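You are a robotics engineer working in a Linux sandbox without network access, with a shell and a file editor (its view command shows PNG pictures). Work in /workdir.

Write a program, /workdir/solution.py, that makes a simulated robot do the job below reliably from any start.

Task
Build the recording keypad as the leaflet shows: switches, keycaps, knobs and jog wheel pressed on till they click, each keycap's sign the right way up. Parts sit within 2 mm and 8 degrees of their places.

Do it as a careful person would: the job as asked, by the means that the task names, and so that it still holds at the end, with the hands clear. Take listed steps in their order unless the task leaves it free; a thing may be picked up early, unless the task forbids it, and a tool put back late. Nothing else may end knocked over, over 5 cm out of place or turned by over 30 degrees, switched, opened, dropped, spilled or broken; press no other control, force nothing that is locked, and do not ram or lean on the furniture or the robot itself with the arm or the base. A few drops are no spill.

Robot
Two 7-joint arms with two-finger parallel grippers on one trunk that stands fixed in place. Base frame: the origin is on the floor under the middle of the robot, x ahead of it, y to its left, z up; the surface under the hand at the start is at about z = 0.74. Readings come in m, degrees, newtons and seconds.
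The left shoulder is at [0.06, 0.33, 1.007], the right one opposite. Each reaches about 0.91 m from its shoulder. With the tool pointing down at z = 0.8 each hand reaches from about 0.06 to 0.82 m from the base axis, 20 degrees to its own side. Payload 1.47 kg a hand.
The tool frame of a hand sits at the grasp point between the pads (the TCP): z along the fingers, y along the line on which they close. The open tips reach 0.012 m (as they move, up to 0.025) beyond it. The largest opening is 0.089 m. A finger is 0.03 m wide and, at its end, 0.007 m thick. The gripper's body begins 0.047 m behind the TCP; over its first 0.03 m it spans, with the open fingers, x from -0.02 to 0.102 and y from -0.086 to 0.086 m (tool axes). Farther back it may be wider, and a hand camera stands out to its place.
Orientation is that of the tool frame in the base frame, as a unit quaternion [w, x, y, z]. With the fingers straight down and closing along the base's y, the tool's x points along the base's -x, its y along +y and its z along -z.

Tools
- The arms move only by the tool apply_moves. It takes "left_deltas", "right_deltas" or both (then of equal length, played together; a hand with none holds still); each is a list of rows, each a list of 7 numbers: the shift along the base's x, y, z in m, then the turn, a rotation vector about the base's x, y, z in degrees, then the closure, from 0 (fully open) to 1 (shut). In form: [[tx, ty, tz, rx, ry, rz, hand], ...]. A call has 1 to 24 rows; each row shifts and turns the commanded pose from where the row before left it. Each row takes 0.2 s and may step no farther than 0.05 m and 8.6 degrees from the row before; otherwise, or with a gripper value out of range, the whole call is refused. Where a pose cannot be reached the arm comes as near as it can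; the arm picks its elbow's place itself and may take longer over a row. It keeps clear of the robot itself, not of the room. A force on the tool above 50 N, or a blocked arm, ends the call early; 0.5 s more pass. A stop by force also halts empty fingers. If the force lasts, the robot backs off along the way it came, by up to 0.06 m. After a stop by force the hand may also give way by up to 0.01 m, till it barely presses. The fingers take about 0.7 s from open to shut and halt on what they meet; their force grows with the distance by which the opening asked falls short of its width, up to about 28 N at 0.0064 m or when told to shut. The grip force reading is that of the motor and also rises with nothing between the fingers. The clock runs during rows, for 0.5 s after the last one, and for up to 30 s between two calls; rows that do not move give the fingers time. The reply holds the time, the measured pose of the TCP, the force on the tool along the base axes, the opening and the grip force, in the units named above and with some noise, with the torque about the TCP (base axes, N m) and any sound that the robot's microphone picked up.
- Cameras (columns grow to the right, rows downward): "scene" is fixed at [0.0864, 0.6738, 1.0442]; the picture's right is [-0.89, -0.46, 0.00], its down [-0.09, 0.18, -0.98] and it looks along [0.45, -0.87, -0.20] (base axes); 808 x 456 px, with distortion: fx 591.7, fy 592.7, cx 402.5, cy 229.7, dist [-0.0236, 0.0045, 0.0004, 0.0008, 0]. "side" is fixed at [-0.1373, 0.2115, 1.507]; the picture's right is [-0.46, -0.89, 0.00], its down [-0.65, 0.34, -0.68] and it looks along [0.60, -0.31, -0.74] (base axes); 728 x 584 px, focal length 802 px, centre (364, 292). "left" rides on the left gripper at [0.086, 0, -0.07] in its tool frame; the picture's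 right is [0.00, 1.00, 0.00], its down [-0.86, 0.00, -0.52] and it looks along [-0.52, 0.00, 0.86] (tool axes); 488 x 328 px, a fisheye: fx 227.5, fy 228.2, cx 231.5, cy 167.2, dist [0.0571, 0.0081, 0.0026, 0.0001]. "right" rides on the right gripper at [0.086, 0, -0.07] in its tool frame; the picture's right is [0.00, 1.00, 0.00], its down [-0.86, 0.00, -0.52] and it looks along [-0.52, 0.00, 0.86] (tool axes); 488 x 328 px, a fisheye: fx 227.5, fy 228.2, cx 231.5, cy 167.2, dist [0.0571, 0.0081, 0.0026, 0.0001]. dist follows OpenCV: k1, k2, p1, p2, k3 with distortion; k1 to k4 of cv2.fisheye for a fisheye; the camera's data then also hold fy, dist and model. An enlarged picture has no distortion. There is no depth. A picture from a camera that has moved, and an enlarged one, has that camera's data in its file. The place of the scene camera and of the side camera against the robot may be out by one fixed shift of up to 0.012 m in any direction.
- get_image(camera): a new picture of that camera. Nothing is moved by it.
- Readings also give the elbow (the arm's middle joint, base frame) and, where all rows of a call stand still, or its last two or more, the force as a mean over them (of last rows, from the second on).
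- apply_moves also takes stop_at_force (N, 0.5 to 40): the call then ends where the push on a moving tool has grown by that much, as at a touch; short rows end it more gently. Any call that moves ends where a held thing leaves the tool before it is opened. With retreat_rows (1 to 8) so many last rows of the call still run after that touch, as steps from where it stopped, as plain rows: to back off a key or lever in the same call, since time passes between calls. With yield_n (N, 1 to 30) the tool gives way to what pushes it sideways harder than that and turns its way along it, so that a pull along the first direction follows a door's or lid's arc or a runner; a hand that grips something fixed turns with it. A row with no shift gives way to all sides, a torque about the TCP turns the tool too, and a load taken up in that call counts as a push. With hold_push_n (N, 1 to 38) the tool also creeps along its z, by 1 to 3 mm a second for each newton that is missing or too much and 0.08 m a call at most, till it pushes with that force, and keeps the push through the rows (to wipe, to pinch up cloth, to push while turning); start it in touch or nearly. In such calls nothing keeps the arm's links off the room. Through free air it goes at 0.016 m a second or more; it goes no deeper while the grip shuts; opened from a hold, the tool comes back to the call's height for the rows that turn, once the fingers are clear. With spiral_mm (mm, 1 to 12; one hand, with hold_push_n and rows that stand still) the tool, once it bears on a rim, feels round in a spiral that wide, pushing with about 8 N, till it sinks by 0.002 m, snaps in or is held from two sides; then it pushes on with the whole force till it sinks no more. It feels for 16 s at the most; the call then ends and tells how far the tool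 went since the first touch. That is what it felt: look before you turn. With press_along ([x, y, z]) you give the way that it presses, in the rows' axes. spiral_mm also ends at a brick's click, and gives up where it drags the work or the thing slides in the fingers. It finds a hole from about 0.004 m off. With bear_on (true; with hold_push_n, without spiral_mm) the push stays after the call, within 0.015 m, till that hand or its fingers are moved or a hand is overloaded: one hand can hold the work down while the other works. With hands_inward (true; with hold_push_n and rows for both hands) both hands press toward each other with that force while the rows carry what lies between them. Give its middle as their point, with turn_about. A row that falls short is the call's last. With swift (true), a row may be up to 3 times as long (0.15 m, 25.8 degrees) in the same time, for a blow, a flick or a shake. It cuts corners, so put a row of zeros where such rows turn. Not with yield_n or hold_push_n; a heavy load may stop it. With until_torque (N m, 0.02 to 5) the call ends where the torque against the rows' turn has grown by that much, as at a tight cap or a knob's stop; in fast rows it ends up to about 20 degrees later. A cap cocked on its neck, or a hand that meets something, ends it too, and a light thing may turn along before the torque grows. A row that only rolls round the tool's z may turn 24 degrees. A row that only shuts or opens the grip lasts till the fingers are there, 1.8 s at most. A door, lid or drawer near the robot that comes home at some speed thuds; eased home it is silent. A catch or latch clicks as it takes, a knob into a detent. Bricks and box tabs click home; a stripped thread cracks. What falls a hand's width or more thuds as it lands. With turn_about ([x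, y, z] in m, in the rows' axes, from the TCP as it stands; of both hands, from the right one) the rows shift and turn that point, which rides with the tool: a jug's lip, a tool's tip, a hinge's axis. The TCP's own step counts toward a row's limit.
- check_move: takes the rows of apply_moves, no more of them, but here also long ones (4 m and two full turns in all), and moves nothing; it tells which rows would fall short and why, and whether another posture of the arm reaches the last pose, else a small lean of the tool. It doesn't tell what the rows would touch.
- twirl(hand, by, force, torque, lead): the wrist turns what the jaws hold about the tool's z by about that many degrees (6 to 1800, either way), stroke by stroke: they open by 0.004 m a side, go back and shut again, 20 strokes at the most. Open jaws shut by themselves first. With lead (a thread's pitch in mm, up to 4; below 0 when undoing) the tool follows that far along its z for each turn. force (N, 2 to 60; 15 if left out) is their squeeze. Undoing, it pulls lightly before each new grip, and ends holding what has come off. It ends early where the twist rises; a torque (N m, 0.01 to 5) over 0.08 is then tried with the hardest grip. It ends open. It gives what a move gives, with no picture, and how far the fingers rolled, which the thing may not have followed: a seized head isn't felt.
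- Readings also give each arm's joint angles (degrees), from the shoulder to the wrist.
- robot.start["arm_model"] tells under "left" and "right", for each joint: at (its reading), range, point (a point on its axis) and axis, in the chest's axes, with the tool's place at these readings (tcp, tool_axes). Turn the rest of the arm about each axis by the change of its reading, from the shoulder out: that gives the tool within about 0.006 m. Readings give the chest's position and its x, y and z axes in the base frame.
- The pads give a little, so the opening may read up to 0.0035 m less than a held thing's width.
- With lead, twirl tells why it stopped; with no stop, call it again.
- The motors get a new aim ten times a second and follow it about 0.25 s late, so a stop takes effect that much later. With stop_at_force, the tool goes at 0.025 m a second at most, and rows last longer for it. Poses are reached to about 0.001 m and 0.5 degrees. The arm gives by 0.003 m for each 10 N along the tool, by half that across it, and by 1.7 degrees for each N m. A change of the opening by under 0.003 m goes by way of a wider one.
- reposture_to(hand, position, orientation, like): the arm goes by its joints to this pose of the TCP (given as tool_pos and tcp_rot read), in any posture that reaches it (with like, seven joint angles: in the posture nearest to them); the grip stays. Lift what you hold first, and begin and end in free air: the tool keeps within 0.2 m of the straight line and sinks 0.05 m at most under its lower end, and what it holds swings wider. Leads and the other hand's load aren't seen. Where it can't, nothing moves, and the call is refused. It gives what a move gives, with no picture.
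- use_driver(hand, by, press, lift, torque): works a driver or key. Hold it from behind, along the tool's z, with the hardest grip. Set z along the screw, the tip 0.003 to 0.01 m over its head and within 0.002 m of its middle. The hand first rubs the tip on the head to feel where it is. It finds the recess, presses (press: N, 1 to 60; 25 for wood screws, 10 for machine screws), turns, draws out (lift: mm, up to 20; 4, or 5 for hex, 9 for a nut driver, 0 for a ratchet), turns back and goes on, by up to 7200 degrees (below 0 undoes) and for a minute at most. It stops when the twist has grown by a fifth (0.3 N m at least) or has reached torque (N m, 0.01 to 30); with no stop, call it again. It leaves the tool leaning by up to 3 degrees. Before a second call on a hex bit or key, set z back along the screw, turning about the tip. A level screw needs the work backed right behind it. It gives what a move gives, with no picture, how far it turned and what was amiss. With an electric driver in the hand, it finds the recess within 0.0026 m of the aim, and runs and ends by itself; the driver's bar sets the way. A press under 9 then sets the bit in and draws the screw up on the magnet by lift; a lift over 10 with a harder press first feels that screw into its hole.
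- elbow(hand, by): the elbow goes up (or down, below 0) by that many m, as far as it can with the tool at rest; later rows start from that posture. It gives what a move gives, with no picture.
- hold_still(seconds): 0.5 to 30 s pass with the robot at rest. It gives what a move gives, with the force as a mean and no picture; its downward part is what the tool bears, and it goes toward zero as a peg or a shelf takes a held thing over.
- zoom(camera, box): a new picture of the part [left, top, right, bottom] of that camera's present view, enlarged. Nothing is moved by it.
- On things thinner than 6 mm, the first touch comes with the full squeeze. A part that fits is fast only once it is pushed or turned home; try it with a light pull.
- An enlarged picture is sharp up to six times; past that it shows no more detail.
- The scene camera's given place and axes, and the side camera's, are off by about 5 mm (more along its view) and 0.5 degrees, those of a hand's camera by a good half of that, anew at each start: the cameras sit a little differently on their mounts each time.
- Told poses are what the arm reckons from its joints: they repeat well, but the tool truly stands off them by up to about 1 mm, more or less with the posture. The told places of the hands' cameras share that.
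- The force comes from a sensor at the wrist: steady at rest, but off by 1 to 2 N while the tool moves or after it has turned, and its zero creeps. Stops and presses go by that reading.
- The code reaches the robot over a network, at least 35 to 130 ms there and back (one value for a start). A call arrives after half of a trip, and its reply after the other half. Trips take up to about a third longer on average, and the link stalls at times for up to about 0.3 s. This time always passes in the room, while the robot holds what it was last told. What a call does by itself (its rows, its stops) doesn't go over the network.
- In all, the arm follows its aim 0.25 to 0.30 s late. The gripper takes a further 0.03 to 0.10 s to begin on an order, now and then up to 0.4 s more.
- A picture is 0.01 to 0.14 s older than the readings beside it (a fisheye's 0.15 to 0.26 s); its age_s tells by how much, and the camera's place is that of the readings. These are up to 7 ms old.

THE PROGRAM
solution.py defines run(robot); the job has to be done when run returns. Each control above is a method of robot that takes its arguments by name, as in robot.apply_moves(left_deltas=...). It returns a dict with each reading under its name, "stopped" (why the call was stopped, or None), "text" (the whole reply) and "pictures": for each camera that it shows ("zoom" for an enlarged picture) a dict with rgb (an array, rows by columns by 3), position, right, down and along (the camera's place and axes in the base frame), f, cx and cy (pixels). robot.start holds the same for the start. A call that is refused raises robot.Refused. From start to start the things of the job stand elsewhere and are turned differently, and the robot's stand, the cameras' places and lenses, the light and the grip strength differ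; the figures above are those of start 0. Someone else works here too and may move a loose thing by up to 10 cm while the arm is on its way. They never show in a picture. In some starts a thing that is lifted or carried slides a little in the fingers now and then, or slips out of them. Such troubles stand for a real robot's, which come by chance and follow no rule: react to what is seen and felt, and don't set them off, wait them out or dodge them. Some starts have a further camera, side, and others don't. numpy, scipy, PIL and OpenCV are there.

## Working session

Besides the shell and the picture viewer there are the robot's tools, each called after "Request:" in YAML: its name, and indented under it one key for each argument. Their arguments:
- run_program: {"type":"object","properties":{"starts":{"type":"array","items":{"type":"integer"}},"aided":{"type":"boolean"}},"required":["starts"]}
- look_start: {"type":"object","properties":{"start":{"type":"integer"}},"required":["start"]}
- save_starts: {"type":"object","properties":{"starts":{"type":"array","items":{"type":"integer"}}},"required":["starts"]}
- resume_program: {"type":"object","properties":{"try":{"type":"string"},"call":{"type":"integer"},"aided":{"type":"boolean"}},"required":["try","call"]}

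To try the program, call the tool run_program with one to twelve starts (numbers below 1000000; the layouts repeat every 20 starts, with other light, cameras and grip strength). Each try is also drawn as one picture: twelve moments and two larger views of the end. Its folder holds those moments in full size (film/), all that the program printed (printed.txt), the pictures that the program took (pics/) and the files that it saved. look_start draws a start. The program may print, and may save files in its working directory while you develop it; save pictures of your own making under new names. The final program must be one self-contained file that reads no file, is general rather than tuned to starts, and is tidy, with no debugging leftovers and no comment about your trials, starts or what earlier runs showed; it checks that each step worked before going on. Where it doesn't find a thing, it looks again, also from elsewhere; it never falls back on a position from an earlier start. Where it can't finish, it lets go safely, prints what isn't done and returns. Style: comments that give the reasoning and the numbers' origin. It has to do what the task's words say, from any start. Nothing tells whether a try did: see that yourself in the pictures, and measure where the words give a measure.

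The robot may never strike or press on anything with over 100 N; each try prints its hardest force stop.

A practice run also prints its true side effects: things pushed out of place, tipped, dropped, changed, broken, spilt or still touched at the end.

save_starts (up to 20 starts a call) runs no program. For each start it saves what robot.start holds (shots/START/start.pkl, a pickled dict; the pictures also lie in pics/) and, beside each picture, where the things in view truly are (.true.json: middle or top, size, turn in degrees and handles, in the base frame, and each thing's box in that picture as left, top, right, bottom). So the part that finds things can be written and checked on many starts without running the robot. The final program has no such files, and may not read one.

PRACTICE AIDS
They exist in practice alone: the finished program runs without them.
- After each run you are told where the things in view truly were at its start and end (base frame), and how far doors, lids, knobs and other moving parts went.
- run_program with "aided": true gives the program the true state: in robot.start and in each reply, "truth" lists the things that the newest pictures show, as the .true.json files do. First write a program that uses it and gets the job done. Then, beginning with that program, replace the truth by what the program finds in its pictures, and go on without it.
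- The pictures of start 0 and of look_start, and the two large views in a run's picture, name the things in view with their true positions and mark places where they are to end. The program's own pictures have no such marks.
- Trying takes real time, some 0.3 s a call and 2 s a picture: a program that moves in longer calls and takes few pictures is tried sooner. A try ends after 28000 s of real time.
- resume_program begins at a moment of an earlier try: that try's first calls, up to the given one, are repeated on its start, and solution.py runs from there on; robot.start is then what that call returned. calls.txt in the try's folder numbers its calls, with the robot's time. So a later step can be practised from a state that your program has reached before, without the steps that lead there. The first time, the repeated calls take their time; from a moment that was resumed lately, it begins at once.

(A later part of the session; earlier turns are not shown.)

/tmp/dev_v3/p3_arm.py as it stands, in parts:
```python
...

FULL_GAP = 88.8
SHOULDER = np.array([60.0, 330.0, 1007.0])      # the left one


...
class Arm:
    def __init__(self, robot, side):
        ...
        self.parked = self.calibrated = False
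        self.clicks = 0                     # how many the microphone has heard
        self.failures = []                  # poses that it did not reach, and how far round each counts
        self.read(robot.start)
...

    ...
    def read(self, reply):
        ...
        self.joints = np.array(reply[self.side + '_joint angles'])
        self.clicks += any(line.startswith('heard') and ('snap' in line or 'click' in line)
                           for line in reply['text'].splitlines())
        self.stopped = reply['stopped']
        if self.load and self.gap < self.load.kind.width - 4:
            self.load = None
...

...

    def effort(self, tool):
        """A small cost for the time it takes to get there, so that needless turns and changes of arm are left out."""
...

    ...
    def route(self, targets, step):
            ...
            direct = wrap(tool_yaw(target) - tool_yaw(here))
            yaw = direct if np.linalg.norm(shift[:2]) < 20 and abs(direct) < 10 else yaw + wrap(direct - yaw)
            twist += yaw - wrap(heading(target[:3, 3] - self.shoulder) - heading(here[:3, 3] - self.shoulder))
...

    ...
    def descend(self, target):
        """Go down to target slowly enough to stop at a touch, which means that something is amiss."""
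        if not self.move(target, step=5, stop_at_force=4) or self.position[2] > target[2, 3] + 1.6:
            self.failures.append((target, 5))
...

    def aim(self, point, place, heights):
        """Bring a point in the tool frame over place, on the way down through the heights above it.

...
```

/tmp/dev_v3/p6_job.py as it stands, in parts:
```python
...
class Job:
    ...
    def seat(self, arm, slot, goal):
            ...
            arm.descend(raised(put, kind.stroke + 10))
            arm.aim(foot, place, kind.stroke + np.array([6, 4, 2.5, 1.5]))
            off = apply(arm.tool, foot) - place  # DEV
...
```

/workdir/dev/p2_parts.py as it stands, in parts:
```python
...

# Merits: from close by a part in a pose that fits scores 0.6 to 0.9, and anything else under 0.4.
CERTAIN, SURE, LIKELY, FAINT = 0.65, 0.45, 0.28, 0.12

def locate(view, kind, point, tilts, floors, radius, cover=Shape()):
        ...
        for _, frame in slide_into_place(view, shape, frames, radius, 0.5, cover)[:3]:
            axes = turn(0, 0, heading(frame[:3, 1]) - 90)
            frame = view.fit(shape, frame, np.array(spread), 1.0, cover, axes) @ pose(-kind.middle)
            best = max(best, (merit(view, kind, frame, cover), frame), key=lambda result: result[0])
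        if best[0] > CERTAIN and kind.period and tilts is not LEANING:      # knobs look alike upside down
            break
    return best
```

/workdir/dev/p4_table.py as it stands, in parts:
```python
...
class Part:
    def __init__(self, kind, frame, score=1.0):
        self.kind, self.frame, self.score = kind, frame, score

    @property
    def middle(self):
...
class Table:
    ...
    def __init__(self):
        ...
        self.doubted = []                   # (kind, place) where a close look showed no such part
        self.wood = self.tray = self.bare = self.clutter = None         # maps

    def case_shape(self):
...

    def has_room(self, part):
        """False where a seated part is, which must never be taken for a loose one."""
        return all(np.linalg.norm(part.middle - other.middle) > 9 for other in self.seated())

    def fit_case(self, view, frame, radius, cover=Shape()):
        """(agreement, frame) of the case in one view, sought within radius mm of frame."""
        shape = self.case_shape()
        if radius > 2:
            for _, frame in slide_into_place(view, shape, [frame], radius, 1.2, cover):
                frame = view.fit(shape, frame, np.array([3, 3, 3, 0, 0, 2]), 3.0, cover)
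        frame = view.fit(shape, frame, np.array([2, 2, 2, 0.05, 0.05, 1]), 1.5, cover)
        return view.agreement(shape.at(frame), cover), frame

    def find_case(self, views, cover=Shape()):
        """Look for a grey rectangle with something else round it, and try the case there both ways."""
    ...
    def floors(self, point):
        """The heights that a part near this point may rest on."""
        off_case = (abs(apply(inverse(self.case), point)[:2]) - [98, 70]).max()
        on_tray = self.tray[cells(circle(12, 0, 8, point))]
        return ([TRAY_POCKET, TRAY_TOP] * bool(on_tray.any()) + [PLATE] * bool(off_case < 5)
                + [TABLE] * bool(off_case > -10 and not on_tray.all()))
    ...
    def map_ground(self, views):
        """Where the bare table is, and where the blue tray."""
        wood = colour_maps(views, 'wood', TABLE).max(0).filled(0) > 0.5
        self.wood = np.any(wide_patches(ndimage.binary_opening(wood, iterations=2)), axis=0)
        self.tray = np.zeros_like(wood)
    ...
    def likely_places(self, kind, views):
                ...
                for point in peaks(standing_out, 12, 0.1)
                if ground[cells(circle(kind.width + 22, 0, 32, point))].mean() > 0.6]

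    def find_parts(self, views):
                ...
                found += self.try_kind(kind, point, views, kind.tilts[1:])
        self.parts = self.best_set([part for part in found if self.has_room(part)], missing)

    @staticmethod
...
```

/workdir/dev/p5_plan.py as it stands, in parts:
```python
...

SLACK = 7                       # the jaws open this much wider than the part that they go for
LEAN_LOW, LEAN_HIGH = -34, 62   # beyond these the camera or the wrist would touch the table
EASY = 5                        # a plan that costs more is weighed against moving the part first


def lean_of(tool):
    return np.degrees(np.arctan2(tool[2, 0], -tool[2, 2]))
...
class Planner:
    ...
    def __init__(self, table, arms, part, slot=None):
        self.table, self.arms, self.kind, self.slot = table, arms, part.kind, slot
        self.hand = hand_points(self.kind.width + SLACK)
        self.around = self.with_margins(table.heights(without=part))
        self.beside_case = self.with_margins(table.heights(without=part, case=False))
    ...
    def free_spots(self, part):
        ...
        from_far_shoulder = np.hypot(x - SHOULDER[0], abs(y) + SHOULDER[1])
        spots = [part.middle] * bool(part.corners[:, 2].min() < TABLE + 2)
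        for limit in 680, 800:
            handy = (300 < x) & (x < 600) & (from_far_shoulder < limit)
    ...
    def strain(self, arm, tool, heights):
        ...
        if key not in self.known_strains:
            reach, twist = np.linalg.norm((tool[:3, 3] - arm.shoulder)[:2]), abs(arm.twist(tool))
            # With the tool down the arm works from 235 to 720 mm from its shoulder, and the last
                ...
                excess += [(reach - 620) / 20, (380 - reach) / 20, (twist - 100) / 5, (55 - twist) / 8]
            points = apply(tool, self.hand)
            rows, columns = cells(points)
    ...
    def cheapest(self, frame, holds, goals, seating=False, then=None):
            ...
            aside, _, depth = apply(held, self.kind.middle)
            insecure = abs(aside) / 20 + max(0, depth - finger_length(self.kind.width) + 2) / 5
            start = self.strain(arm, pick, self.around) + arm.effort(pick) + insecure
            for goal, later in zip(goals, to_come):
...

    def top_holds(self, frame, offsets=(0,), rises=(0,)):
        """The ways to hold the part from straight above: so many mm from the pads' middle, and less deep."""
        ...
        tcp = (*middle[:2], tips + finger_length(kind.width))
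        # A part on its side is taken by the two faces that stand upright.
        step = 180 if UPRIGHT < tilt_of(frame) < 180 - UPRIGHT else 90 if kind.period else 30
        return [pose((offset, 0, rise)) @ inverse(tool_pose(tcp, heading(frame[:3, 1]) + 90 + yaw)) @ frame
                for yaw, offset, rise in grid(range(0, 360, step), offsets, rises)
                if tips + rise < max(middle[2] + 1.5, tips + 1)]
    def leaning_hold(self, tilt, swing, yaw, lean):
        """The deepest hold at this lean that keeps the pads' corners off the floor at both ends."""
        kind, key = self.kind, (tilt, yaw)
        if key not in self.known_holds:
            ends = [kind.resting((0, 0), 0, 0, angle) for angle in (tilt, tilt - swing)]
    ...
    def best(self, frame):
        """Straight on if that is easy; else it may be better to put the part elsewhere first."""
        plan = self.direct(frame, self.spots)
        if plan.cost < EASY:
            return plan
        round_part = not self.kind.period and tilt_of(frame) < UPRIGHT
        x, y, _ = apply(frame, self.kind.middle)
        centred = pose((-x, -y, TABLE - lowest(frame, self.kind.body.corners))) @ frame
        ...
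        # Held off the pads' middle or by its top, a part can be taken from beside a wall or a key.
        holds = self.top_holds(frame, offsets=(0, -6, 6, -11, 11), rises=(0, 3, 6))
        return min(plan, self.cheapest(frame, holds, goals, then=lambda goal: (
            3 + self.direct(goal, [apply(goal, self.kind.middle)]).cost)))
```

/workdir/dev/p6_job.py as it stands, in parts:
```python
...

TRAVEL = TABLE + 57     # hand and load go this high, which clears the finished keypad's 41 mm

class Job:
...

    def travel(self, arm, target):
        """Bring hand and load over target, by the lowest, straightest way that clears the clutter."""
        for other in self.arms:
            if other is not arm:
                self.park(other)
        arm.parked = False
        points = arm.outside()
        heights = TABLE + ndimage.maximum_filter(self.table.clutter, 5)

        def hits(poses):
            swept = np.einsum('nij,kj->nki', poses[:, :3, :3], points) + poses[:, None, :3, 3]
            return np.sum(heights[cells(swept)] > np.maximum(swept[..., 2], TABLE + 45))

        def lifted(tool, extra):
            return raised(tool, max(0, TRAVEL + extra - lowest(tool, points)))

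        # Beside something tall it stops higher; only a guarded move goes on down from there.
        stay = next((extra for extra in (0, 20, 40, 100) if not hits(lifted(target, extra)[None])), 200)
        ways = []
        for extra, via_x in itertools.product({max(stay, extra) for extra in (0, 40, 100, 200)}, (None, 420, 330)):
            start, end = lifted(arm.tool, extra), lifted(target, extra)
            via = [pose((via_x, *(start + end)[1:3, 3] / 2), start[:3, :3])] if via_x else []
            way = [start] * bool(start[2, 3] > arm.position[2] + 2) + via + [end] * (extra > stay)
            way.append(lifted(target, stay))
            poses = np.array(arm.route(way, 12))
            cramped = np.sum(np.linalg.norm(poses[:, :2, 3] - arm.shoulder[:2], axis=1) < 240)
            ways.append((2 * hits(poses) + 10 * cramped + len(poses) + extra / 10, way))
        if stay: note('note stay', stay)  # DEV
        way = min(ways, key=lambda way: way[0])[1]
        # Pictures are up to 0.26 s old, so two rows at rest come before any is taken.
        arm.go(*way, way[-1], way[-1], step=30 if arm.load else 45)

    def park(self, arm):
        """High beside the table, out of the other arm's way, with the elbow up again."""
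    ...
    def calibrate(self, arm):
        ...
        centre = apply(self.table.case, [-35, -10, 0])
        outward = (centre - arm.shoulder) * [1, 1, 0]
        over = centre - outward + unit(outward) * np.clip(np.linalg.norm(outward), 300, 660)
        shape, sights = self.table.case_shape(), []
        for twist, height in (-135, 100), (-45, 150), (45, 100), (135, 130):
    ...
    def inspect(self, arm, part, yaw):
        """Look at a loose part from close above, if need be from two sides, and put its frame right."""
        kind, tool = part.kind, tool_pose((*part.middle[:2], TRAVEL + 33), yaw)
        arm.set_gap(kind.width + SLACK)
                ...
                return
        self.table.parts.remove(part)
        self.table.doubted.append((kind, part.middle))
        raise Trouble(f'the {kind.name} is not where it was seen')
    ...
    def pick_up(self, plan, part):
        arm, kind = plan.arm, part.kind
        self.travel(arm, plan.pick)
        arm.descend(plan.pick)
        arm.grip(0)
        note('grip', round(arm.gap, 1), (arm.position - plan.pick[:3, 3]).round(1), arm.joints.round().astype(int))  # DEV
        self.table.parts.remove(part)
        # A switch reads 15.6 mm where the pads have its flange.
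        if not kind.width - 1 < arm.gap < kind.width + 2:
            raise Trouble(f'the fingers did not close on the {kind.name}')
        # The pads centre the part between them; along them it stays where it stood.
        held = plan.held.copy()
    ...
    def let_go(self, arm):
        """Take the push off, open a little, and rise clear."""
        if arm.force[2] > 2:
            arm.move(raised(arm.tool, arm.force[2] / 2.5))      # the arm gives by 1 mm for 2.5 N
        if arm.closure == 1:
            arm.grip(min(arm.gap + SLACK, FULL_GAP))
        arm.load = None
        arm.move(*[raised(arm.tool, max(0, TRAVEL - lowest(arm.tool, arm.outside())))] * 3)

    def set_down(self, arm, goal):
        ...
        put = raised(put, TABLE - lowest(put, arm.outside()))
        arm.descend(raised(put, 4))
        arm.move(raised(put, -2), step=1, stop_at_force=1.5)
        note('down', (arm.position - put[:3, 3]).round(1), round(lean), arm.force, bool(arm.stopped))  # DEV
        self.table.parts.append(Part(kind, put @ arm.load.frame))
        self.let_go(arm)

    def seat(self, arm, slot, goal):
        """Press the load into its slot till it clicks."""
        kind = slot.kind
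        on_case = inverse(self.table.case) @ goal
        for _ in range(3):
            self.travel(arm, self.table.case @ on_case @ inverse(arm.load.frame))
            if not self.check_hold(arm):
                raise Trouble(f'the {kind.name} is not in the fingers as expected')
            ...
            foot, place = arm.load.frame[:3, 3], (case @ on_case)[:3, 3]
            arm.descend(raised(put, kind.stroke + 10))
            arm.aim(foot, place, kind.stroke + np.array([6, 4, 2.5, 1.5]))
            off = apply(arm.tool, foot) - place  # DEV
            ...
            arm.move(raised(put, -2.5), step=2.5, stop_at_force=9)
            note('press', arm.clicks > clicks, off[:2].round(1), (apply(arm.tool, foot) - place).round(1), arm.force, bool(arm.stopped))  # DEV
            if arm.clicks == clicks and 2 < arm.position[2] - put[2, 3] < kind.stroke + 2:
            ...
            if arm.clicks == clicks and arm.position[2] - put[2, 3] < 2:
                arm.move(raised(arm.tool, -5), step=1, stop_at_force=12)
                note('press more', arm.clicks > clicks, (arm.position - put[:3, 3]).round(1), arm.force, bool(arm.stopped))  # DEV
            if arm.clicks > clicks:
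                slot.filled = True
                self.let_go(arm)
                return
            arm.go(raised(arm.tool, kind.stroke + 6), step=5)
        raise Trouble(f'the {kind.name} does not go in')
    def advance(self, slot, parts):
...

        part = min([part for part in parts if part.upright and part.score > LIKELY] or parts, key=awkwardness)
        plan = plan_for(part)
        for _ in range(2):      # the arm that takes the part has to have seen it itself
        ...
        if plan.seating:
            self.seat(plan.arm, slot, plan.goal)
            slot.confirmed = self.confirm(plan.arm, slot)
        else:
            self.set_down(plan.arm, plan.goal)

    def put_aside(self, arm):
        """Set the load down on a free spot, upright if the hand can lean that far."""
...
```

View /workdir/view/v.png

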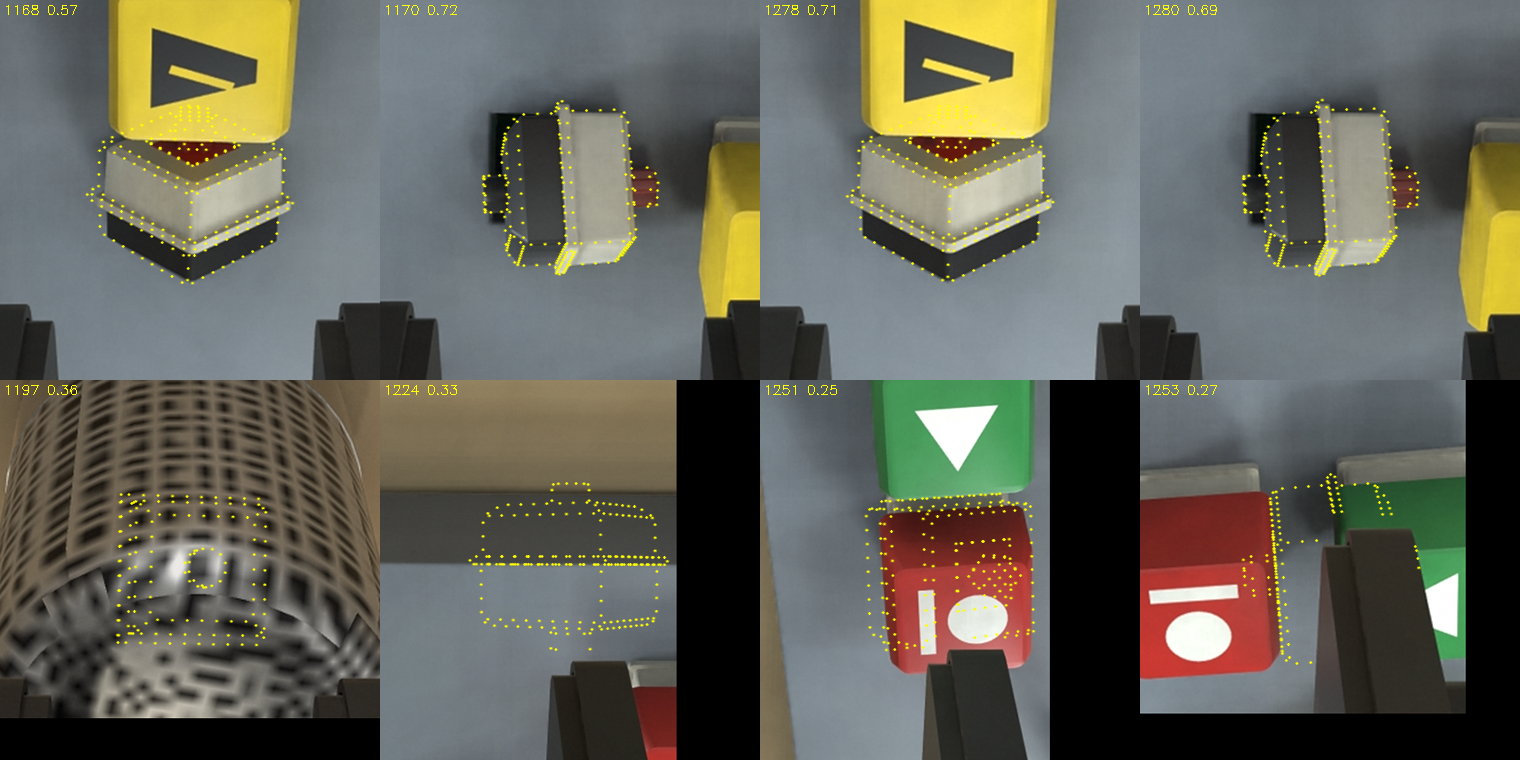

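```bash
cd /workdir; python3 - <<'E'
import sys; sys.path.insert(0,'/tmp')
from ed import edit
edit('p2_parts.py',
(("            axes = turn(0, 0, heading(frame[:3, 1]) - 90)\n","        if best[0] > CERTAIN"),
"""            for _ in range(2 if tilts is LEANING else 1):
                frame = view.fit(shape, frame, np.array(spread), 1.0, cover, turn(0, 0, heading(frame[:3, 1]) - 90))
            # A few edges fit anywhere, so a part that would be mostly hidden counts for less.
            shown, whole = (len(shape.at(frame).visible_edges(view.eye, hiding)[0]) for hiding in (cover, None))
            frame = frame @ pose(-kind.middle)
            score = merit(view, kind, frame, cover) * min(1.0, 2 * shown / whole)
            best = max(best, (score, frame), key=lambda result: result[0])
"""),
("CERTAIN, SURE, LIKELY, FAINT = 0.65, 0.45, 0.28, 0.12","CERTAIN, SURE, LIKELY, FAINT = 0.65, 0.48, 0.28, 0.12"),
("anything else under 0.4.","anything else under 0.45."),
("        if best[0] > CERTAIN and kind.period and tilts is not LEANING:      # knobs look alike upside down\n",
 "        if best[0] > CERTAIN and tilts is not LEANING:\n"))

edit('p3_arm.py',
("        self.clicks = 0                     # how many the microphone has heard\n",
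 "        self.clicks = 0                     # heard so far, less the pops of parts that came out again\n"),
(("        self.clicks += any(","        self.stopped = reply"),
"""        sounds = ' '.join(line for line in reply['text'].splitlines() if line.startswith('heard'))
        self.clicks += sounds.count('snap') + sounds.count('click') - sounds.count('pop')
"""),
("self.gap < self.load.kind.width - 4:","self.gap < self.load.kind.width - PAD_GIVE - 1:"),
("FULL_GAP = 88.8\n","FULL_GAP = 88.8\nPAD_GIVE = 3.5                                  # the opening may read this much less than what it holds\n"),
("np.linalg.norm(shift[:2]) < 20 and abs(direct) < 10","np.linalg.norm(shift[:2]) < 60 and abs(direct) < 30"),
(("        if not self.move(target, step=5, stop_at_force=4) or","    def aim("),
'''        for _ in range(2):          # a stretched arm may lag, and gets a second go
            if not self.move(target, step=5, stop_at_force=4):
                break
            if self.position[2] < target[2, 3] + 1.6:
                return
        self.failures.append((target, 5))
        raise Trouble('the hand met something on its way down')

'''))

edit('p4_table.py',
("""        self.kind, self.frame, self.score = kind, frame, score
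""","""        self.kind, self.frame, self.score = kind, frame, score
        self.propped = False                # whether it leans on something, in no pose that it could rest in
"""),
(("    def has_room(self, part):","    def fit_case("),
'''    def has_room(self, part):
        """False if its core would reach into a seated part, which must never be taken for a loose one."""
        core = part.middle + 0.6 * (part.corners - part.middle)
        return not any(other.kind.body.at(other.frame).encloses(core) for other in self.seated())

    def off_case(self, point):
        """How far the point lies outside the case's outline; below 0 inside."""
        return (abs(apply(inverse(self.case), point)[:2]) - [98, 70]).max()

    def unaccounted(self):
        """How many parts are neither seated nor known to lie somewhere."""
        return sum(not slot.filled for slot in self.slots) - sum(part.score > LIKELY for part in self.parts)

'''),
("""        off_case = (abs(apply(inverse(self.case), point)[:2]) - [98, 70]).max()
        on_tray = self.tray[cells(circle(12, 0, 8, point))]
""","""        off_case, on_tray = self.off_case(point), self.tray[cells(circle(12, 0, 8, point))]
"""),
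("        self.wood = self.tray = self.bare = self.clutter = None         # maps\n",
 "        self.wood = np.zeros(MAP_POINTS.shape[:2], bool)\n        self.tray = self.bare = self.clutter = None                     # further maps\n"),
('''        """Where the bare table is, and where the blue tray."""
        wood = colour_maps(views, 'wood', TABLE).max(0).filled(0) > 0.5
''','''        """Where the bare table is, and where the blue tray. Out of view, the table stays as it was."""
        wood = (colour_maps(views, 'wood', TABLE).max(0) > 0.5).filled(self.wood)
'''),
(".mean() > 0.6]",".mean() > 0.45]"),
("""        self.parts = self.best_set([part for part in found if self.has_room(part)], missing)
""","""        # A part that these views do not show may still be where it was.
        found += [Part(part.kind, part.frame, 0.4 * part.score) for part in self.parts if part.score > SURE]
        self.parts = self.best_set([part for part in found if self.has_room(part)], missing)
"""))

edit('p5_plan.py',
("SLACK = 7                       # the jaws open this much wider than the part that they go for\n",
 "SLACK = 7                       # the jaws open this much wider than the part that they go for\nWRIST = 270                     # from the TCP back to the wrist's axis\n"),
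("def lean_of(tool):",'''def opening_for(part):
    return part.kind.diagonal + 4 if part.propped else part.kind.width + SLACK


def lean_of(tool):'''),
("""        self.hand = hand_points(self.kind.width + SLACK)
""","""        self.propped, self.hand = part.propped, hand_points(opening_for(part))
"""),
(("            reach, twist = np.linalg.norm((tool[:3, 3] - arm.shoulder)","            points = apply(tool, self.hand)"),
"""            reach, wrist = np.linalg.norm((apply(tool, [[0, 0, 0], [0, 0, -WRIST]]) - arm.shoulder)[:, :2], axis=1)
            twist = abs(arm.twist(tool))
            # The wrist works from 235 to 720 mm from the shoulder, and the last joint to 175 degrees.
            # A tool that leans far passes a singularity unless it leans sideways.
            excess = [(wrist - 675) / 10, (270 - wrist) / 12, (twist - 130) / 8]
            if abs(lean_of(tool)) > 18:
                excess += [(reach - 620) / 20, (380 - reach) / 20, (twist - 100) / 5, (55 - twist) / 8]
"""),
("""            insecure = abs(aside) / 20 + max(0, depth - finger_length(self.kind.width) + 2) / 5
""","""            flat_on_pads = np.linalg.norm(held[1, :2], np.inf if self.kind.period else 2)
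            insecure = (abs(aside) / 20 + max(0, depth - finger_length(self.kind.width) + 2) / 5
                        + 10 * (1 - flat_on_pads))
"""),
("""        step = 180 if UPRIGHT < tilt_of(frame) < 180 - UPRIGHT else 90 if kind.period else 30
""","""        step = 180 if UPRIGHT < tilt_of(frame) < 180 - UPRIGHT else 90 if kind.period else 30
        step = 20 if self.propped else step
"""),
("        kind, key = self.kind, (tilt, yaw)\n","        kind, key = self.kind, (tilt, swing, yaw, lean)\n"),
("""        plan = self.direct(frame, self.spots)
        if plan.cost < EASY:
            return plan
        round_part = not self.kind.period and tilt_of(frame) < UPRIGHT
""","""        # How a propped part settles between the pads is not known, so it is first laid on the table.
        plan = Plan(np.inf) if self.propped else self.direct(frame, self.spots)
        if plan.cost < EASY:
            return plan
        upright = tilt_of(frame) < UPRIGHT
        round_part = upright and not self.kind.period
"""),
("""rises=(0, 3, 6))
        return min(plan, self.cheapest(frame, holds, goals, then=lambda goal: (
            3 + self.direct(goal, [apply(goal, self.kind.middle)]).cost)))""",
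"""rises=(0, 2, 4, 6))
        if not self.propped:    # leaning by 15 degrees, the hand reaches 70 mm farther
            holds += [self.leaning_hold(round(tilt_of(frame)), 0, yaw, 15) @ spin for yaw in (0, 180)
                      for spin in spins(30 if round_part else 90 if upright else 360)]
        return min(plan, self.cheapest(frame, holds, goals, then=lambda goal: (
            3 if self.propped else 3 + self.direct(goal, [apply(goal, self.kind.middle)]).cost)))"""))

edit('p6_job.py',
(("    def travel(self, arm, target):","    def park("),
'''    def travel(self, arm, target):
        """Bring hand and load over target, by the lowest, straightest way that clears everything."""
        for other in self.arms:
            if other is not arm:
                self.park(other)
        arm.parked = False
        points = arm.outside()
        # A load goes just over what lies below: if it slips, it has little to fall and does not bounce far.
        clearance = 7 if arm.load and self.table.unaccounted() < 2 else 25
        # A loose part may have been put where the table was bare.
        heights = ndimage.maximum_filter(self.table.heights(), 5).clip(TABLE + SWITCH.height) + clearance

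        def rises(poses):
            swept = np.einsum('nij,kj->nki', poses[:, :3, :3], points) + poses[:, None, :3, 3]
            return (heights[cells(swept)] - swept[..., 2]).max(1).clip(0)

        end, ways = raised(target, rises(target[None])[0]), []
        for via_x in None, 420, 330:        # a bend toward the robot leads round the leaflets
            via = [pose((via_x, *(arm.tool + end)[1:3, 3] / 2), arm.tool[:3, :3])] if via_x else []
            poses = np.array(arm.route(via + [end], 10))
            levels = ndimage.maximum_filter1d(poses[:, 2, 3] + rises(poses), 7)     # 30 mm early and late
            cramped = np.sum(np.linalg.norm(poses[:, :2, 3] - arm.shoulder[:2], axis=1) < 240)
            poses[:, 2, 3] = levels
            ways.append((len(poses) + 10 * cramped + abs(np.diff(levels)).sum() / 10, poses))
        poses = min(ways, key=lambda way: way[0])[1]
        if end[2, 3] > target[2, 3] + 65: note('note stay', round(end[2, 3] - target[2, 3]))  # DEV
        # The arm cuts corners, so it waits a row after rising. Pictures are up to
        # 0.26 s old, so two rows at rest come before any is taken.
        arm.go(*poses[[0, 0]], *poses[3:-1:3], poses[-1], end, end, end)

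'''),
(("        kind, tool = part.kind, tool_pose((*part.middle[:2], TRAVEL + 33), yaw)","        self.table.parts.remove(part)\n        self.table.doubted"),
'''        kind, table = part.kind, self.table
        arm.set_gap(opening_for(part))
        over = arm.within_reach(part.middle)[:2]
        for swivel in 0, -90 * np.sign(arm.twist(tool_pose((*over, 0), yaw))):
            self.travel(arm, tool_pose((*over, CLEAR + 33), yaw + swivel))
            view = arm.look(part.middle, 0.6 * kind.width + 20)
            cover = fingers(arm.gap).at(view.tool) + table.case_shape().at(table.case)
            floors, propped = table.floors(part.middle), False
            score, frame = locate(view, kind, part.middle, kind.tilts, floors, 14, cover)
            if score < CERTAIN and floors != [TABLE] or score < SURE:
                floors = np.arange(min(floors) - 3, max(floors) + 20, 10)       # from in a hole to on the keys
                other_score, other = locate(view, kind, part.middle, LEANING, floors, 14, cover)
                note('examine', round(float(score), 2), round(float(other_score), 2), None if frame is None else round(tilt_of(frame)), None if other is None else round(tilt_of(other)))  # DEV
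                if other_score - 0.04 > score:          # with so many freedoms, it has to fit better
                    score, frame, propped = other_score - 0.04, other, tilt_of(other) > UPRIGHT
            note('inspect', kind.name, round(float(score), 2), None if frame is None else (apply(frame, kind.middle).round(1), round(heading(frame[:3, 0])), round(tilt_of(frame))), 'propped' * bool(propped))  # DEV
            # Nothing foreign lies on the case, so what the surveys keep finding there is taken on less.
            insisted = table.doubts(kind, part.middle) > 1 and table.off_case(part.middle) < 0
            if score > (0.35 if insisted else SURE) and table.has_room(Part(kind, frame)):
                part.frame, part.score, part.propped = frame if propped else kind.squared(frame), score, propped
                return
'''),
("TRAVEL = TABLE + 57     # hand and load go this high, which clears the finished keypad's 41 mm",
 "CLEAR = TABLE + 57      # fingers this high are well above the finished keypad's 41 mm"),
("""        outward = (centre - arm.shoulder) * [1, 1, 0]
        over = centre - outward + unit(outward) * np.clip(np.linalg.norm(outward), 300, 660)
""","""        over, outward = arm.within_reach(centre, 300, 660), centre - arm.shoulder
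"""),
(("        arm, kind = plan.arm, part.kind\n        self.travel(arm, plan.pick)","        # The pads centre"),
'''        arm, kind = plan.arm, part.kind
        arm.set_gap(opening_for(part))
        self.travel(arm, plan.pick)
        arm.descend(plan.pick)
        arm.grip(0)
        note('grip', round(arm.gap, 1), (arm.position - plan.pick[:3, 3]).round(1), arm.joints.round().astype(int))  # DEV
        if not kind.width - PAD_GIVE < arm.gap < opening_for(part) - 3:
            raise Trouble(f'the fingers did not close on the {kind.name}')
        self.table.parts.remove(part)
'''),
(('''        """Take the push off, open a little, and rise clear."""''',"        if arm.closure == 1:"),
'''        """Take any push or pull off, open a little, and rise clear."""
        if abs(arm.force[2]) > 2:
            arm.move(raised(arm.tool, arm.force[2] / 2.5))      # the arm gives by 1 mm for 2.5 N
'''),
("max(0, TRAVEL - lowest","max(0, CLEAR - lowest"),
(("        arm.descend(raised(put, 4))\n","        note('down'"),
'''        arm.descend(raised(put, 15))
        if arm.move(raised(put, 4), step=3, stop_at_force=3):       # a part that has shifted touches early
            arm.move(raised(put, -2), step=1, stop_at_force=1.5)
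'''),
("""            self.travel(arm, self.table.case @ on_case @ inverse(arm.load.frame))
""","""            self.travel(arm, raised(self.table.case @ on_case @ inverse(arm.load.frame), kind.stroke + 16))
"""),
(("            arm.descend(raised(put, kind.stroke + 10))\n","            note('press', "),
'''            arm.descend(raised(put, kind.stroke + 8))
            arm.aim(foot, place, kind.stroke + np.array([5.5, 4, 2.5, 1.5]))
            off = apply(arm.tool, foot) - place  # DEV
            put = raised(arm.tool, place[2] - apply(arm.tool, foot)[2])
            clicks = arm.clicks
            # It clicks at about 3 N, and from 17 N on it slides in the fingers. The last 6 N come
            # without the guard, for after a stop the arm backs off and may pull the part out again.
            if arm.move(put, step=2.5, stop_at_force=9):
                arm.move(raised(arm.tool, -2.5))
'''),
("""                arm.move(raised(arm.tool, -5), step=1, stop_at_force=12)
""","""                arm.move(raised(arm.tool, np.clip(arm.force[2] - 13, -12, 0) / 2.5), step=1)       # up to 13 N
"""),
("""                slot.filled = True
                self.let_go(arm)
                return
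""","""                self.let_go(arm)
                if arm.clicks == clicks:
                    raise Trouble(f'the {kind.name} has popped out again')
                slot.filled = True
                return
"""),
("""        part = min([part for part in parts if part.upright and part.score > LIKELY] or parts, key=awkwardness)
""","""        # One that has fallen on the case is in the way of the others, so it comes first.
        likely = [part for part in parts if part.score > LIKELY]
        part = min([part for part in likely if self.table.off_case(part.middle) < 0]
                   or [part for part in likely if part.upright] or parts, key=awkwardness)
"""),
("""            self.seat(plan.arm, slot, plan.goal)
            slot.confirmed""","""            try:
                self.seat(plan.arm, slot, plan.goal)
            except Trouble:     # this part, or one that was dropped earlier, may now be in the slot
                self.table.parts.append(Part(slot.kind, raised(plan.goal, slot.kind.stroke)))
                raise
            slot.confirmed"""),
(('''        """Fill the slots in the leaflet's order.''',"\n\ndef run"),
'''        """Go through the leaflet's steps. A slot that was not managed gets a second turn within its step."""
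        for step in self.table.steps:
            for slot in 2 * step:
                if not slot.filled and (slot.under is None or slot.under.filled):
                    self.fill(slot)
'''))
edit('p3_arm.py',("    def effort(self, tool):",
'''    def within_reach(self, point, least=0, most=690):
        """The point, moved level along the line from the shoulder till it is between least and most from it."""
        outward = (point - self.shoulder) * [1, 1, 0]
        return point - outward + unit(outward) * np.clip(np.linalg.norm(outward), least, most)

    def effort(self, tool):'''))
E
cat /tmp/t5.py; cat dev/build.py; cat solution.py
```

```text
import sys,time; sys.path.insert(0,'/workdir/dev')
from dbg import *
from p6_job import *
d,arms,V=load('010_start2'); S=V[:12]
he={'left':([-0.63,1.22,10.32],[0.09,0.16,0.11]),'right':([-0.92,-1.79,2.91],[-0.06,0.13,0.03])}
for s,a in arms.items(): a.wood=wood_colour([v for v in S if v.arm is a]); a.mount=a.told_mount@pose(he[s][0],turn(he[s][1])); a.parked=True
T=Table(); T.find_case(S); T.map_ground(S); T.find_parts(S); T.map_clutter()
def show(part):
    slot=[s for s in T.slots if s.kind is part.kind][0]; t=time.time()
    p=Planner(T,list(arms.values()),part,slot).best(part.frame)
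    print(part.kind.name,part.middle.round(),p.arm.side,round(p.cost,1),p.seating,round(p.arm.twist(p.pick)),round(lean_of(p.pick)),p.goal[:3,3].round(),round(tilt_of(p.goal)),round(lean_of(p.goal@inverse(p.held))),apply(p.held,part.kind.middle).round(1),round(time.time()-t,1))
for part in T.parts: show(part)
for kind in (SWITCH,T.slots[8].kind,T.slots[16].kind,T.slots[19].kind):
    for tilt in kind.tilts[1:]:
        show(Part(kind,kind.resting((450,-200),TABLE,20,tilt)))
"""python3 dev/build.py final|dev : writes /workdir/solution.py"""
import sys,glob,re
if sys.argv[1]=='dev':
    open('/workdir/solution.py','w').write("import sys\nsys.path.insert(0,'/workdir/dev')\nfrom runner import run\n")
else:
    parts=[''.join(l for l in open(f) if not l.rstrip().endswith('# DEV')).strip('\n') for f in sorted(glob.glob('/workdir/dev/p[0-9]_*.py'))]
    text=parts[0]+'\n'+'\n\n\n'.join(parts[1:])+'\n'
    open('/workdir/solution.py','w').write(text)
    compile(text,'solution.py','exec')
    print(len(text.splitlines()),'lines; longest',max(map(len,text.splitlines())))
import sys
sys.path.insert(0,'/workdir/dev')
from runner import run
```

```bash
cd /workdir; python3 - <<'E'
import sys; sys.path.insert(0,'/tmp')
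from ed import edit
edit('p6_job.py',("raised(put, kind.stroke + 8))","raised(put, kind.stroke + 10))"),("[5.5, 4, 2.5, 1.5]","[6, 4, 2.5, 1.5]"))
edit('p5_plan.py',
("""        spots = [part.middle] * bool(part.corners[:, 2].min() < TABLE + 2)
""","""        spots = [part.middle] * bool(part.corners[:, 2].min() < TABLE + 2 and not part.propped)
"""),
("""        # A part on its side is taken by the two faces that stand upright.
        step = 180 if UPRIGHT < tilt_of(frame) < 180 - UPRIGHT else 90 if kind.period else 30
        step = 20 if self.propped else step
""",""),
("grid(range(0, 360, step), offsets, rises)","grid(range(0, 360, self.hold_step(frame)), offsets, rises)"),
("    def top_holds(self",'''    def hold_step(self, frame):
        """The turn from one way of holding the part to the next. On its side, only two faces stand upright."""
        if self.propped:
            return 20
        return 180 if UPRIGHT < tilt_of(frame) < 180 - UPRIGHT else 90 if self.kind.period else 30

    def top_holds(self'''),
("""        upright = tilt_of(frame) < UPRIGHT
        round_part = upright and not self.kind.period
""","""        round_part = not self.kind.period and tilt_of(frame) < UPRIGHT
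"""),
(("            holds += [self.leaning_hold(round","        return min(plan, self.cheapest"),
"""            holds += [self.leaning_hold(round(tilt_of(frame)), 0, yaw, 15)
                      for yaw in range(0, 360, self.hold_step(frame))]
"""))
E
cat > /tmp/t5.py <<'E'
import sys,time; sys.path.insert(0,'/workdir/dev')
from replay import *
import p6_job
p6_job.note=print
class Fake:
    Refused=KeyError
    def __init__(s,start): s.start=start
start=pickle.load(open('/workdir/shots/0/start.pkl','rb'))
def setup(run):
    S=stored(run)[0]; job=Job(Fake(start)); T=job.table
    T.find_case(S); T.map_ground(S); T.find_parts(S); T.map_clutter()
    for a in job.arms:
        a.parked=True; a.tool=tool_pose((300,a.sign*520,1070),-a.sign*70); a.joints[6]=a.sign*a.twist(a.tool)
        def play(rows,a=a,**o):
            rows=np.array(rows); assert np.linalg.norm(rows[:,:3],axis=1).max()<50 and np.linalg.norm(rows[:,3:],axis=1).max()<8.6
            a.trace=[]
            for r in rows:
                a.tool=pose(a.position+r[:3],turn(r[3:])@a.tool[:3,:3]); a.trace.append(round(lowest(a.tool,a.outside())-TABLE))
            a.joints[6]=a.sign*a.twist(a.tool); return True
        a.play=play
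    job.park=lambda arm:None
    return job,T
def show(job,part,go=False):
    T=job.table; slot=[s for s in T.slots if s.kind is part.kind][0]; t=time.time()
    p=Planner(T,job.arms,part,slot).best(part.frame)
    print(part.kind.name,part.middle.round(),p.arm.side,round(p.cost,1),'seat' if p.seating else 'MOVE','tw',round(p.arm.twist(p.pick)),'lean',round(lean_of(p.pick)),p.goal[:3,3].round(),round(tilt_of(p.goal)),round(lean_of(p.goal@inverse(p.held))),apply(p.held,part.kind.middle).round(1),round(time.time()-t,1),flush=True)
    if go:
        a=p.arm; a.gap=opening_for(part); t=time.time(); job.travel(a,p.pick); print('   to',a.trace)
        a.tool=p.pick; a.load=Part(part.kind,p.held); a.gap=part.kind.width; T.parts.remove(part)
        job.travel(a,raised(p.goal@inverse(p.held),(part.kind.stroke+16)*p.seating)); print('   carry',a.trace,round(time.time()-t,1)); a.load=None; T.parts.append(part)
if __name__=='__main__':
  for run in sys.argv[1:]:
    job,T=setup(run); print(run)
    for k,part in enumerate(list(T.parts)): show(job,part,k%3==0)
E
timeout 550 python3 /tmp/t5.py 013_start16 013_start14
```

```text
013_start16
red keycap [401.  80. 745.] left 2.1 seat tw -47 lean 0 [575.  66. 770.] 0 0 [ 0.   0.  22.7] 0.0
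   to [305, 305, 305, 290, 276, 261, 246, 231, 216, 201, 187, 172, 157, 142, 127, 113, 98, 83, 68, 58, 44, 44, 44]
   carry [26, 26, 27, 29, 29, 29, 30, 31, 35, 38, 42, 46, 47, 49, 49, 49, 49, 49] 0.0
green keycap [737. -17. 745.] right 9.0 MOVE tw -31 lean 15 [560. -32. 740.] 0 15 [-10.    0.   21.5] 0.1
purple keycap [ 546. -119.  746.] left 1.7 seat tw -119 lean 0 [521. 106. 770.] 0 0 [ 0.   0.  22.7] 0.0
teal knob [694. 331. 748.] left 0.3 seat tw 30 lean 0 [538. 156. 762.] 0 0 [ 0.   0.  21.5] 0.0
   to [52, 52, 52, 59, 59, 49, 49, 49, 49, 49, 45, 44, 44, 44, 44]
   carry [26, 26, 27, 31, 31, 31, 36, 42, 48, 50, 50, 50, 50, 50] 0.0
black keycap [ 420. -173.  745.] left 0.8 seat tw -23 lean 0 [525.  61. 770.] 0 0 [ 0.   0.  22.7] 0.0
blue keycap [497. -75. 746.] left 0.7 seat tw -22 lean 0 [500.  59. 770.] 0 0 [ 0.   0.  22.7] 0.0
orange keycap [ 601. -129.  746.] right 2.4 seat tw 99 lean 0 [496. 104. 770.] 0 0 [ 0.   0.  22.7] 0.0
   to [305, 305, 305, 291, 277, 263, 249, 235, 221, 207, 193, 179, 165, 151, 137, 123, 109, 95, 81, 67, 58, 44, 44, 44]
   carry [26, 26, 26, 26, 26, 26, 26, 26, 27, 28, 31, 34, 37, 39, 42, 45, 47, 49, 49, 49, 49, 49, 49] 0.0
yellow keycap [718. -56. 745.] right 5.0 MOVE tw -53 lean 15 [560. -32. 740.] 0 15 [-10.    0.   21.5] 0.1
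gold knob [734. 218. 748.] left 1.2 seat tw 69 lean 0 [496. 152. 762.] 0 0 [ 0.   0.  21.5] 0.0
white keycap [629.   0. 746.] right 0.8 seat tw -101 lean 0 [571. 110. 770.] 0 0 [ 0.   0.  22.7] 0.0
   to [52, 52, 52, 52, 51, 51, 50, 49, 48, 48, 47, 47, 47, 47, 44, 44, 44]
   carry [26, 26, 27, 28, 29, 30, 31, 31, 35, 38, 42, 44, 46, 49, 49, 49, 49, 49, 49] 0.0
jog wheel [ 714. -134.  748.] right 3.7 MOVE tw -47 lean 15 [562. -38. 740.] 0 15 [-3.   0.  19.4] 0.2
pink knob [683. 408. 748.] left 0.3 seat tw 23 lean 0 [580. 159. 762.] 0 0 [ 0.   0.  21.5] 0.0
switch [636. 271. 754.] left 10.4 seat tw 22 lean 0 [496. 104. 754.] 0 0 [ 0.   0.  26.6] 0.1
   to [59, 59, 59, 59, 53, 51, 50, 50, 49, 49, 49]
   carry [28, 28, 28, 26, 30, 41, 41, 41, 38, 38, 38, 38, 38] 0.0
switch [472. 297. 749.] left 1.0 seat tw 36 lean 0 [496. 104. 754.] 0 0 [ 0.   0.  26.6] 0.0
switch [404. 201. 749.] right 0.9 seat tw -31 lean 0 [496. 104. 754.] 0 0 [ 0.   0.  26.6] 0.0
switch [644. 242. 754.] left 9.9 seat tw 25 lean 0 [496. 104. 754.] 0 0 [ 0.   0.  26.6] 0.1
   to [49, 49, 59, 59, 59, 59, 59, 49, 49, 49, 49, 49]
   carry [26, 26, 26, 30, 39, 41, 41, 39, 38, 38, 38, 38] 0.0
switch [501. 335. 749.] left 1.1 seat tw 22 lean 0 [496. 104. 754.] 0 0 [ 0.   0.  26.6] 0.0
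switch [571. 390. 749.] left 1.3 seat tw 1 lean 0 [496. 104. 754.] 0 0 [ 0.   0.  26.6] 0.0
switch [459. 388. 749.] left 1.2 seat tw 50 lean 0 [496. 104. 754.] 0 0 [ 0.   0.  26.6] 0.0
   to [59, 59, 59, 59, 59, 47, 47, 46, 46, 45, 44, 44, 44, 44, 44]
   carry [26, 26, 26, 26, 26, 26, 26, 29, 41, 41, 41, 38, 38, 38, 38] 0.0
switch [429. 268. 749.] left 1.2 seat tw 5 lean 0 [496. 104. 754.] 0 0 [ 0.   0.  26.6] 0.0
013_start14
red keycap [ 455. -180.  745.] left 2.1 seat tw -61 lean 0 [492. -69. 770.] 0 0 [ 0.   0.  22.7] 0.0
   to [305, 305, 305, 295, 285, 275, 264, 254, 244, 234, 224, 213, 203, 193, 183, 173, 162, 152, 142, 132, 122, 111, 101, 91, 81, 71, 60, 54, 44, 44, 44]
   carry [26, 26, 26, 26, 26, 27, 29, 31, 35, 38, 42, 44, 46, 49, 49, 49, 49, 49, 49] 0.0
green keycap [ 656. -198.  745.] right 2.4 seat tw 100 lean 0 [468. -66. 770.] 0 0 [ 0.   0.  22.7] 0.0
blue keycap [ 637. -109.  745.] right 1.9 seat tw -81 lean 0 [418. -61. 770.] 0 0 [ 0.   0.  22.7] 0.0
purple keycap [ 383. -182.  745.] left 0.8 seat tw -21 lean 0 [447. -19. 770.] 0 0 [ 0.   0.  22.7] 0.0
   to [52, 52, 52, 52, 51, 50, 50, 49, 48, 47, 46, 46, 45, 44, 44, 44]
   carry [26, 26, 26, 26, 26, 26, 28, 31, 35, 38, 42, 46, 47, 49, 49, 49, 49, 49] 0.0
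black keycap [ 544. -295.  745.] right 1.8 seat tw -56 lean 0 [443. -64. 770.] 0 0 [ 0.   0.  22.7] 0.0
white keycap [ 412. -141.  745.] right 2.3 seat tw 83 lean 0 [497. -24. 770.] 0 0 [ 0.   0.  22.7] 0.0
teal knob [650.  21. 749.] left 0.3 seat tw 58 lean 0 [473.  27. 762.] 0 0 [ 0.   0.  21.5] 0.0
   to [52, 52, 52, 59, 59, 59, 47, 47, 47, 44, 44, 44]
   carry [26, 26, 29, 29, 36, 41, 47, 50, 50, 50, 50, 50] 0.0
yellow keycap [ 577. -167.  745.] right 2.0 seat tw -106 lean 0 [472. -22. 770.] 0 0 [ 0.   0.  22.7] 0.0
orange keycap [ 468. -264.  745.] right 2.1 seat tw -121 lean 0 [423. -16. 770.] 0 0 [ 0.   0.  22.7] 0.0
pink knob [683. 244. 749.] left 0.4 seat tw 68 lean 0 [515.  22. 762.] 0 0 [ 0.   0.  21.5] 0.0
   to [59, 59, 59, 54, 53, 52, 51, 50, 48, 47, 46, 45, 45, 44, 44, 44]
   carry [26, 26, 26, 26, 26, 26, 31, 36, 41, 47, 50, 50, 50, 50, 50] 0.0
jog wheel [ 639. -254.  748.] right 1.7 seat tw 82 lean 0 [552. -51. 762.] 0 0 [ 0.   0.  20.7] 0.0
gold knob [685.  76. 748.] left 0.6 seat tw 112 lean 0 [432.  31. 762.] 0 0 [ 0.   0.  21.5] 0.0
switch [615. 168. 749.] left 1.1 seat tw 60 lean 0 [423. -16. 754.] 0 0 [ 0.   0.  26.6] 0.0
   to [59, 59, 59, 59, 51, 49, 49, 45, 44, 44, 44]
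   carry [26, 26, 26, 31, 31, 31, 32, 41, 41, 41, 38, 38, 38, 38] 0.0
switch [547. 102. 754.] left 1.6 seat tw 106 lean 0 [423. -16. 754.] 0 0 [ 0.   0.  26.6] 0.0
switch [551. 131. 754.] left 1.6 seat tw 103 lean 0 [423. -16. 754.] 0 0 [ 0.   0.  26.6] 0.0
switch [425. 123. 749.] left 1.0 seat tw 28 lean 0 [423. -16. 754.] 0 0 [ 0.   0.  26.6] 0.0
   to [59, 59, 59, 59, 59, 47, 45, 44, 44, 44]
   carry [26, 26, 26, 41, 41, 41, 38, 38, 38, 38] 0.0
switch [434. 258. 749.] left 1.2 seat tw 20 lean 0 [423. -16. 754.] 0 0 [ 0.   0.  26.6] 0.0
switch [402. 163. 749.] left 1.0 seat tw 33 lean 0 [423. -16. 754.] 0 0 [ 0.   0.  26.6] 0.0
switch [419. 211. 749.] left 1.4 seat tw 79 lean 0 [423. -16. 754.] 0 0 [ 0.   0.  26.6] 0.0
   to [59, 59, 59, 59, 59, 59, 59, 59, 53, 47, 47, 46, 46, 45, 45, 45, 44, 44, 44, 44]
   carry [26, 26, 26, 26, 26, 26, 26, 26, 27, 29, 35, 41, 41, 41, 41, 41, 38, 38, 38, 38] 0.0
switch [559. 191. 763.] left 1.3 seat tw 6 lean 0 [423. -16. 754.] 0 0 [ 0.   0.  26.6] 0.0
```

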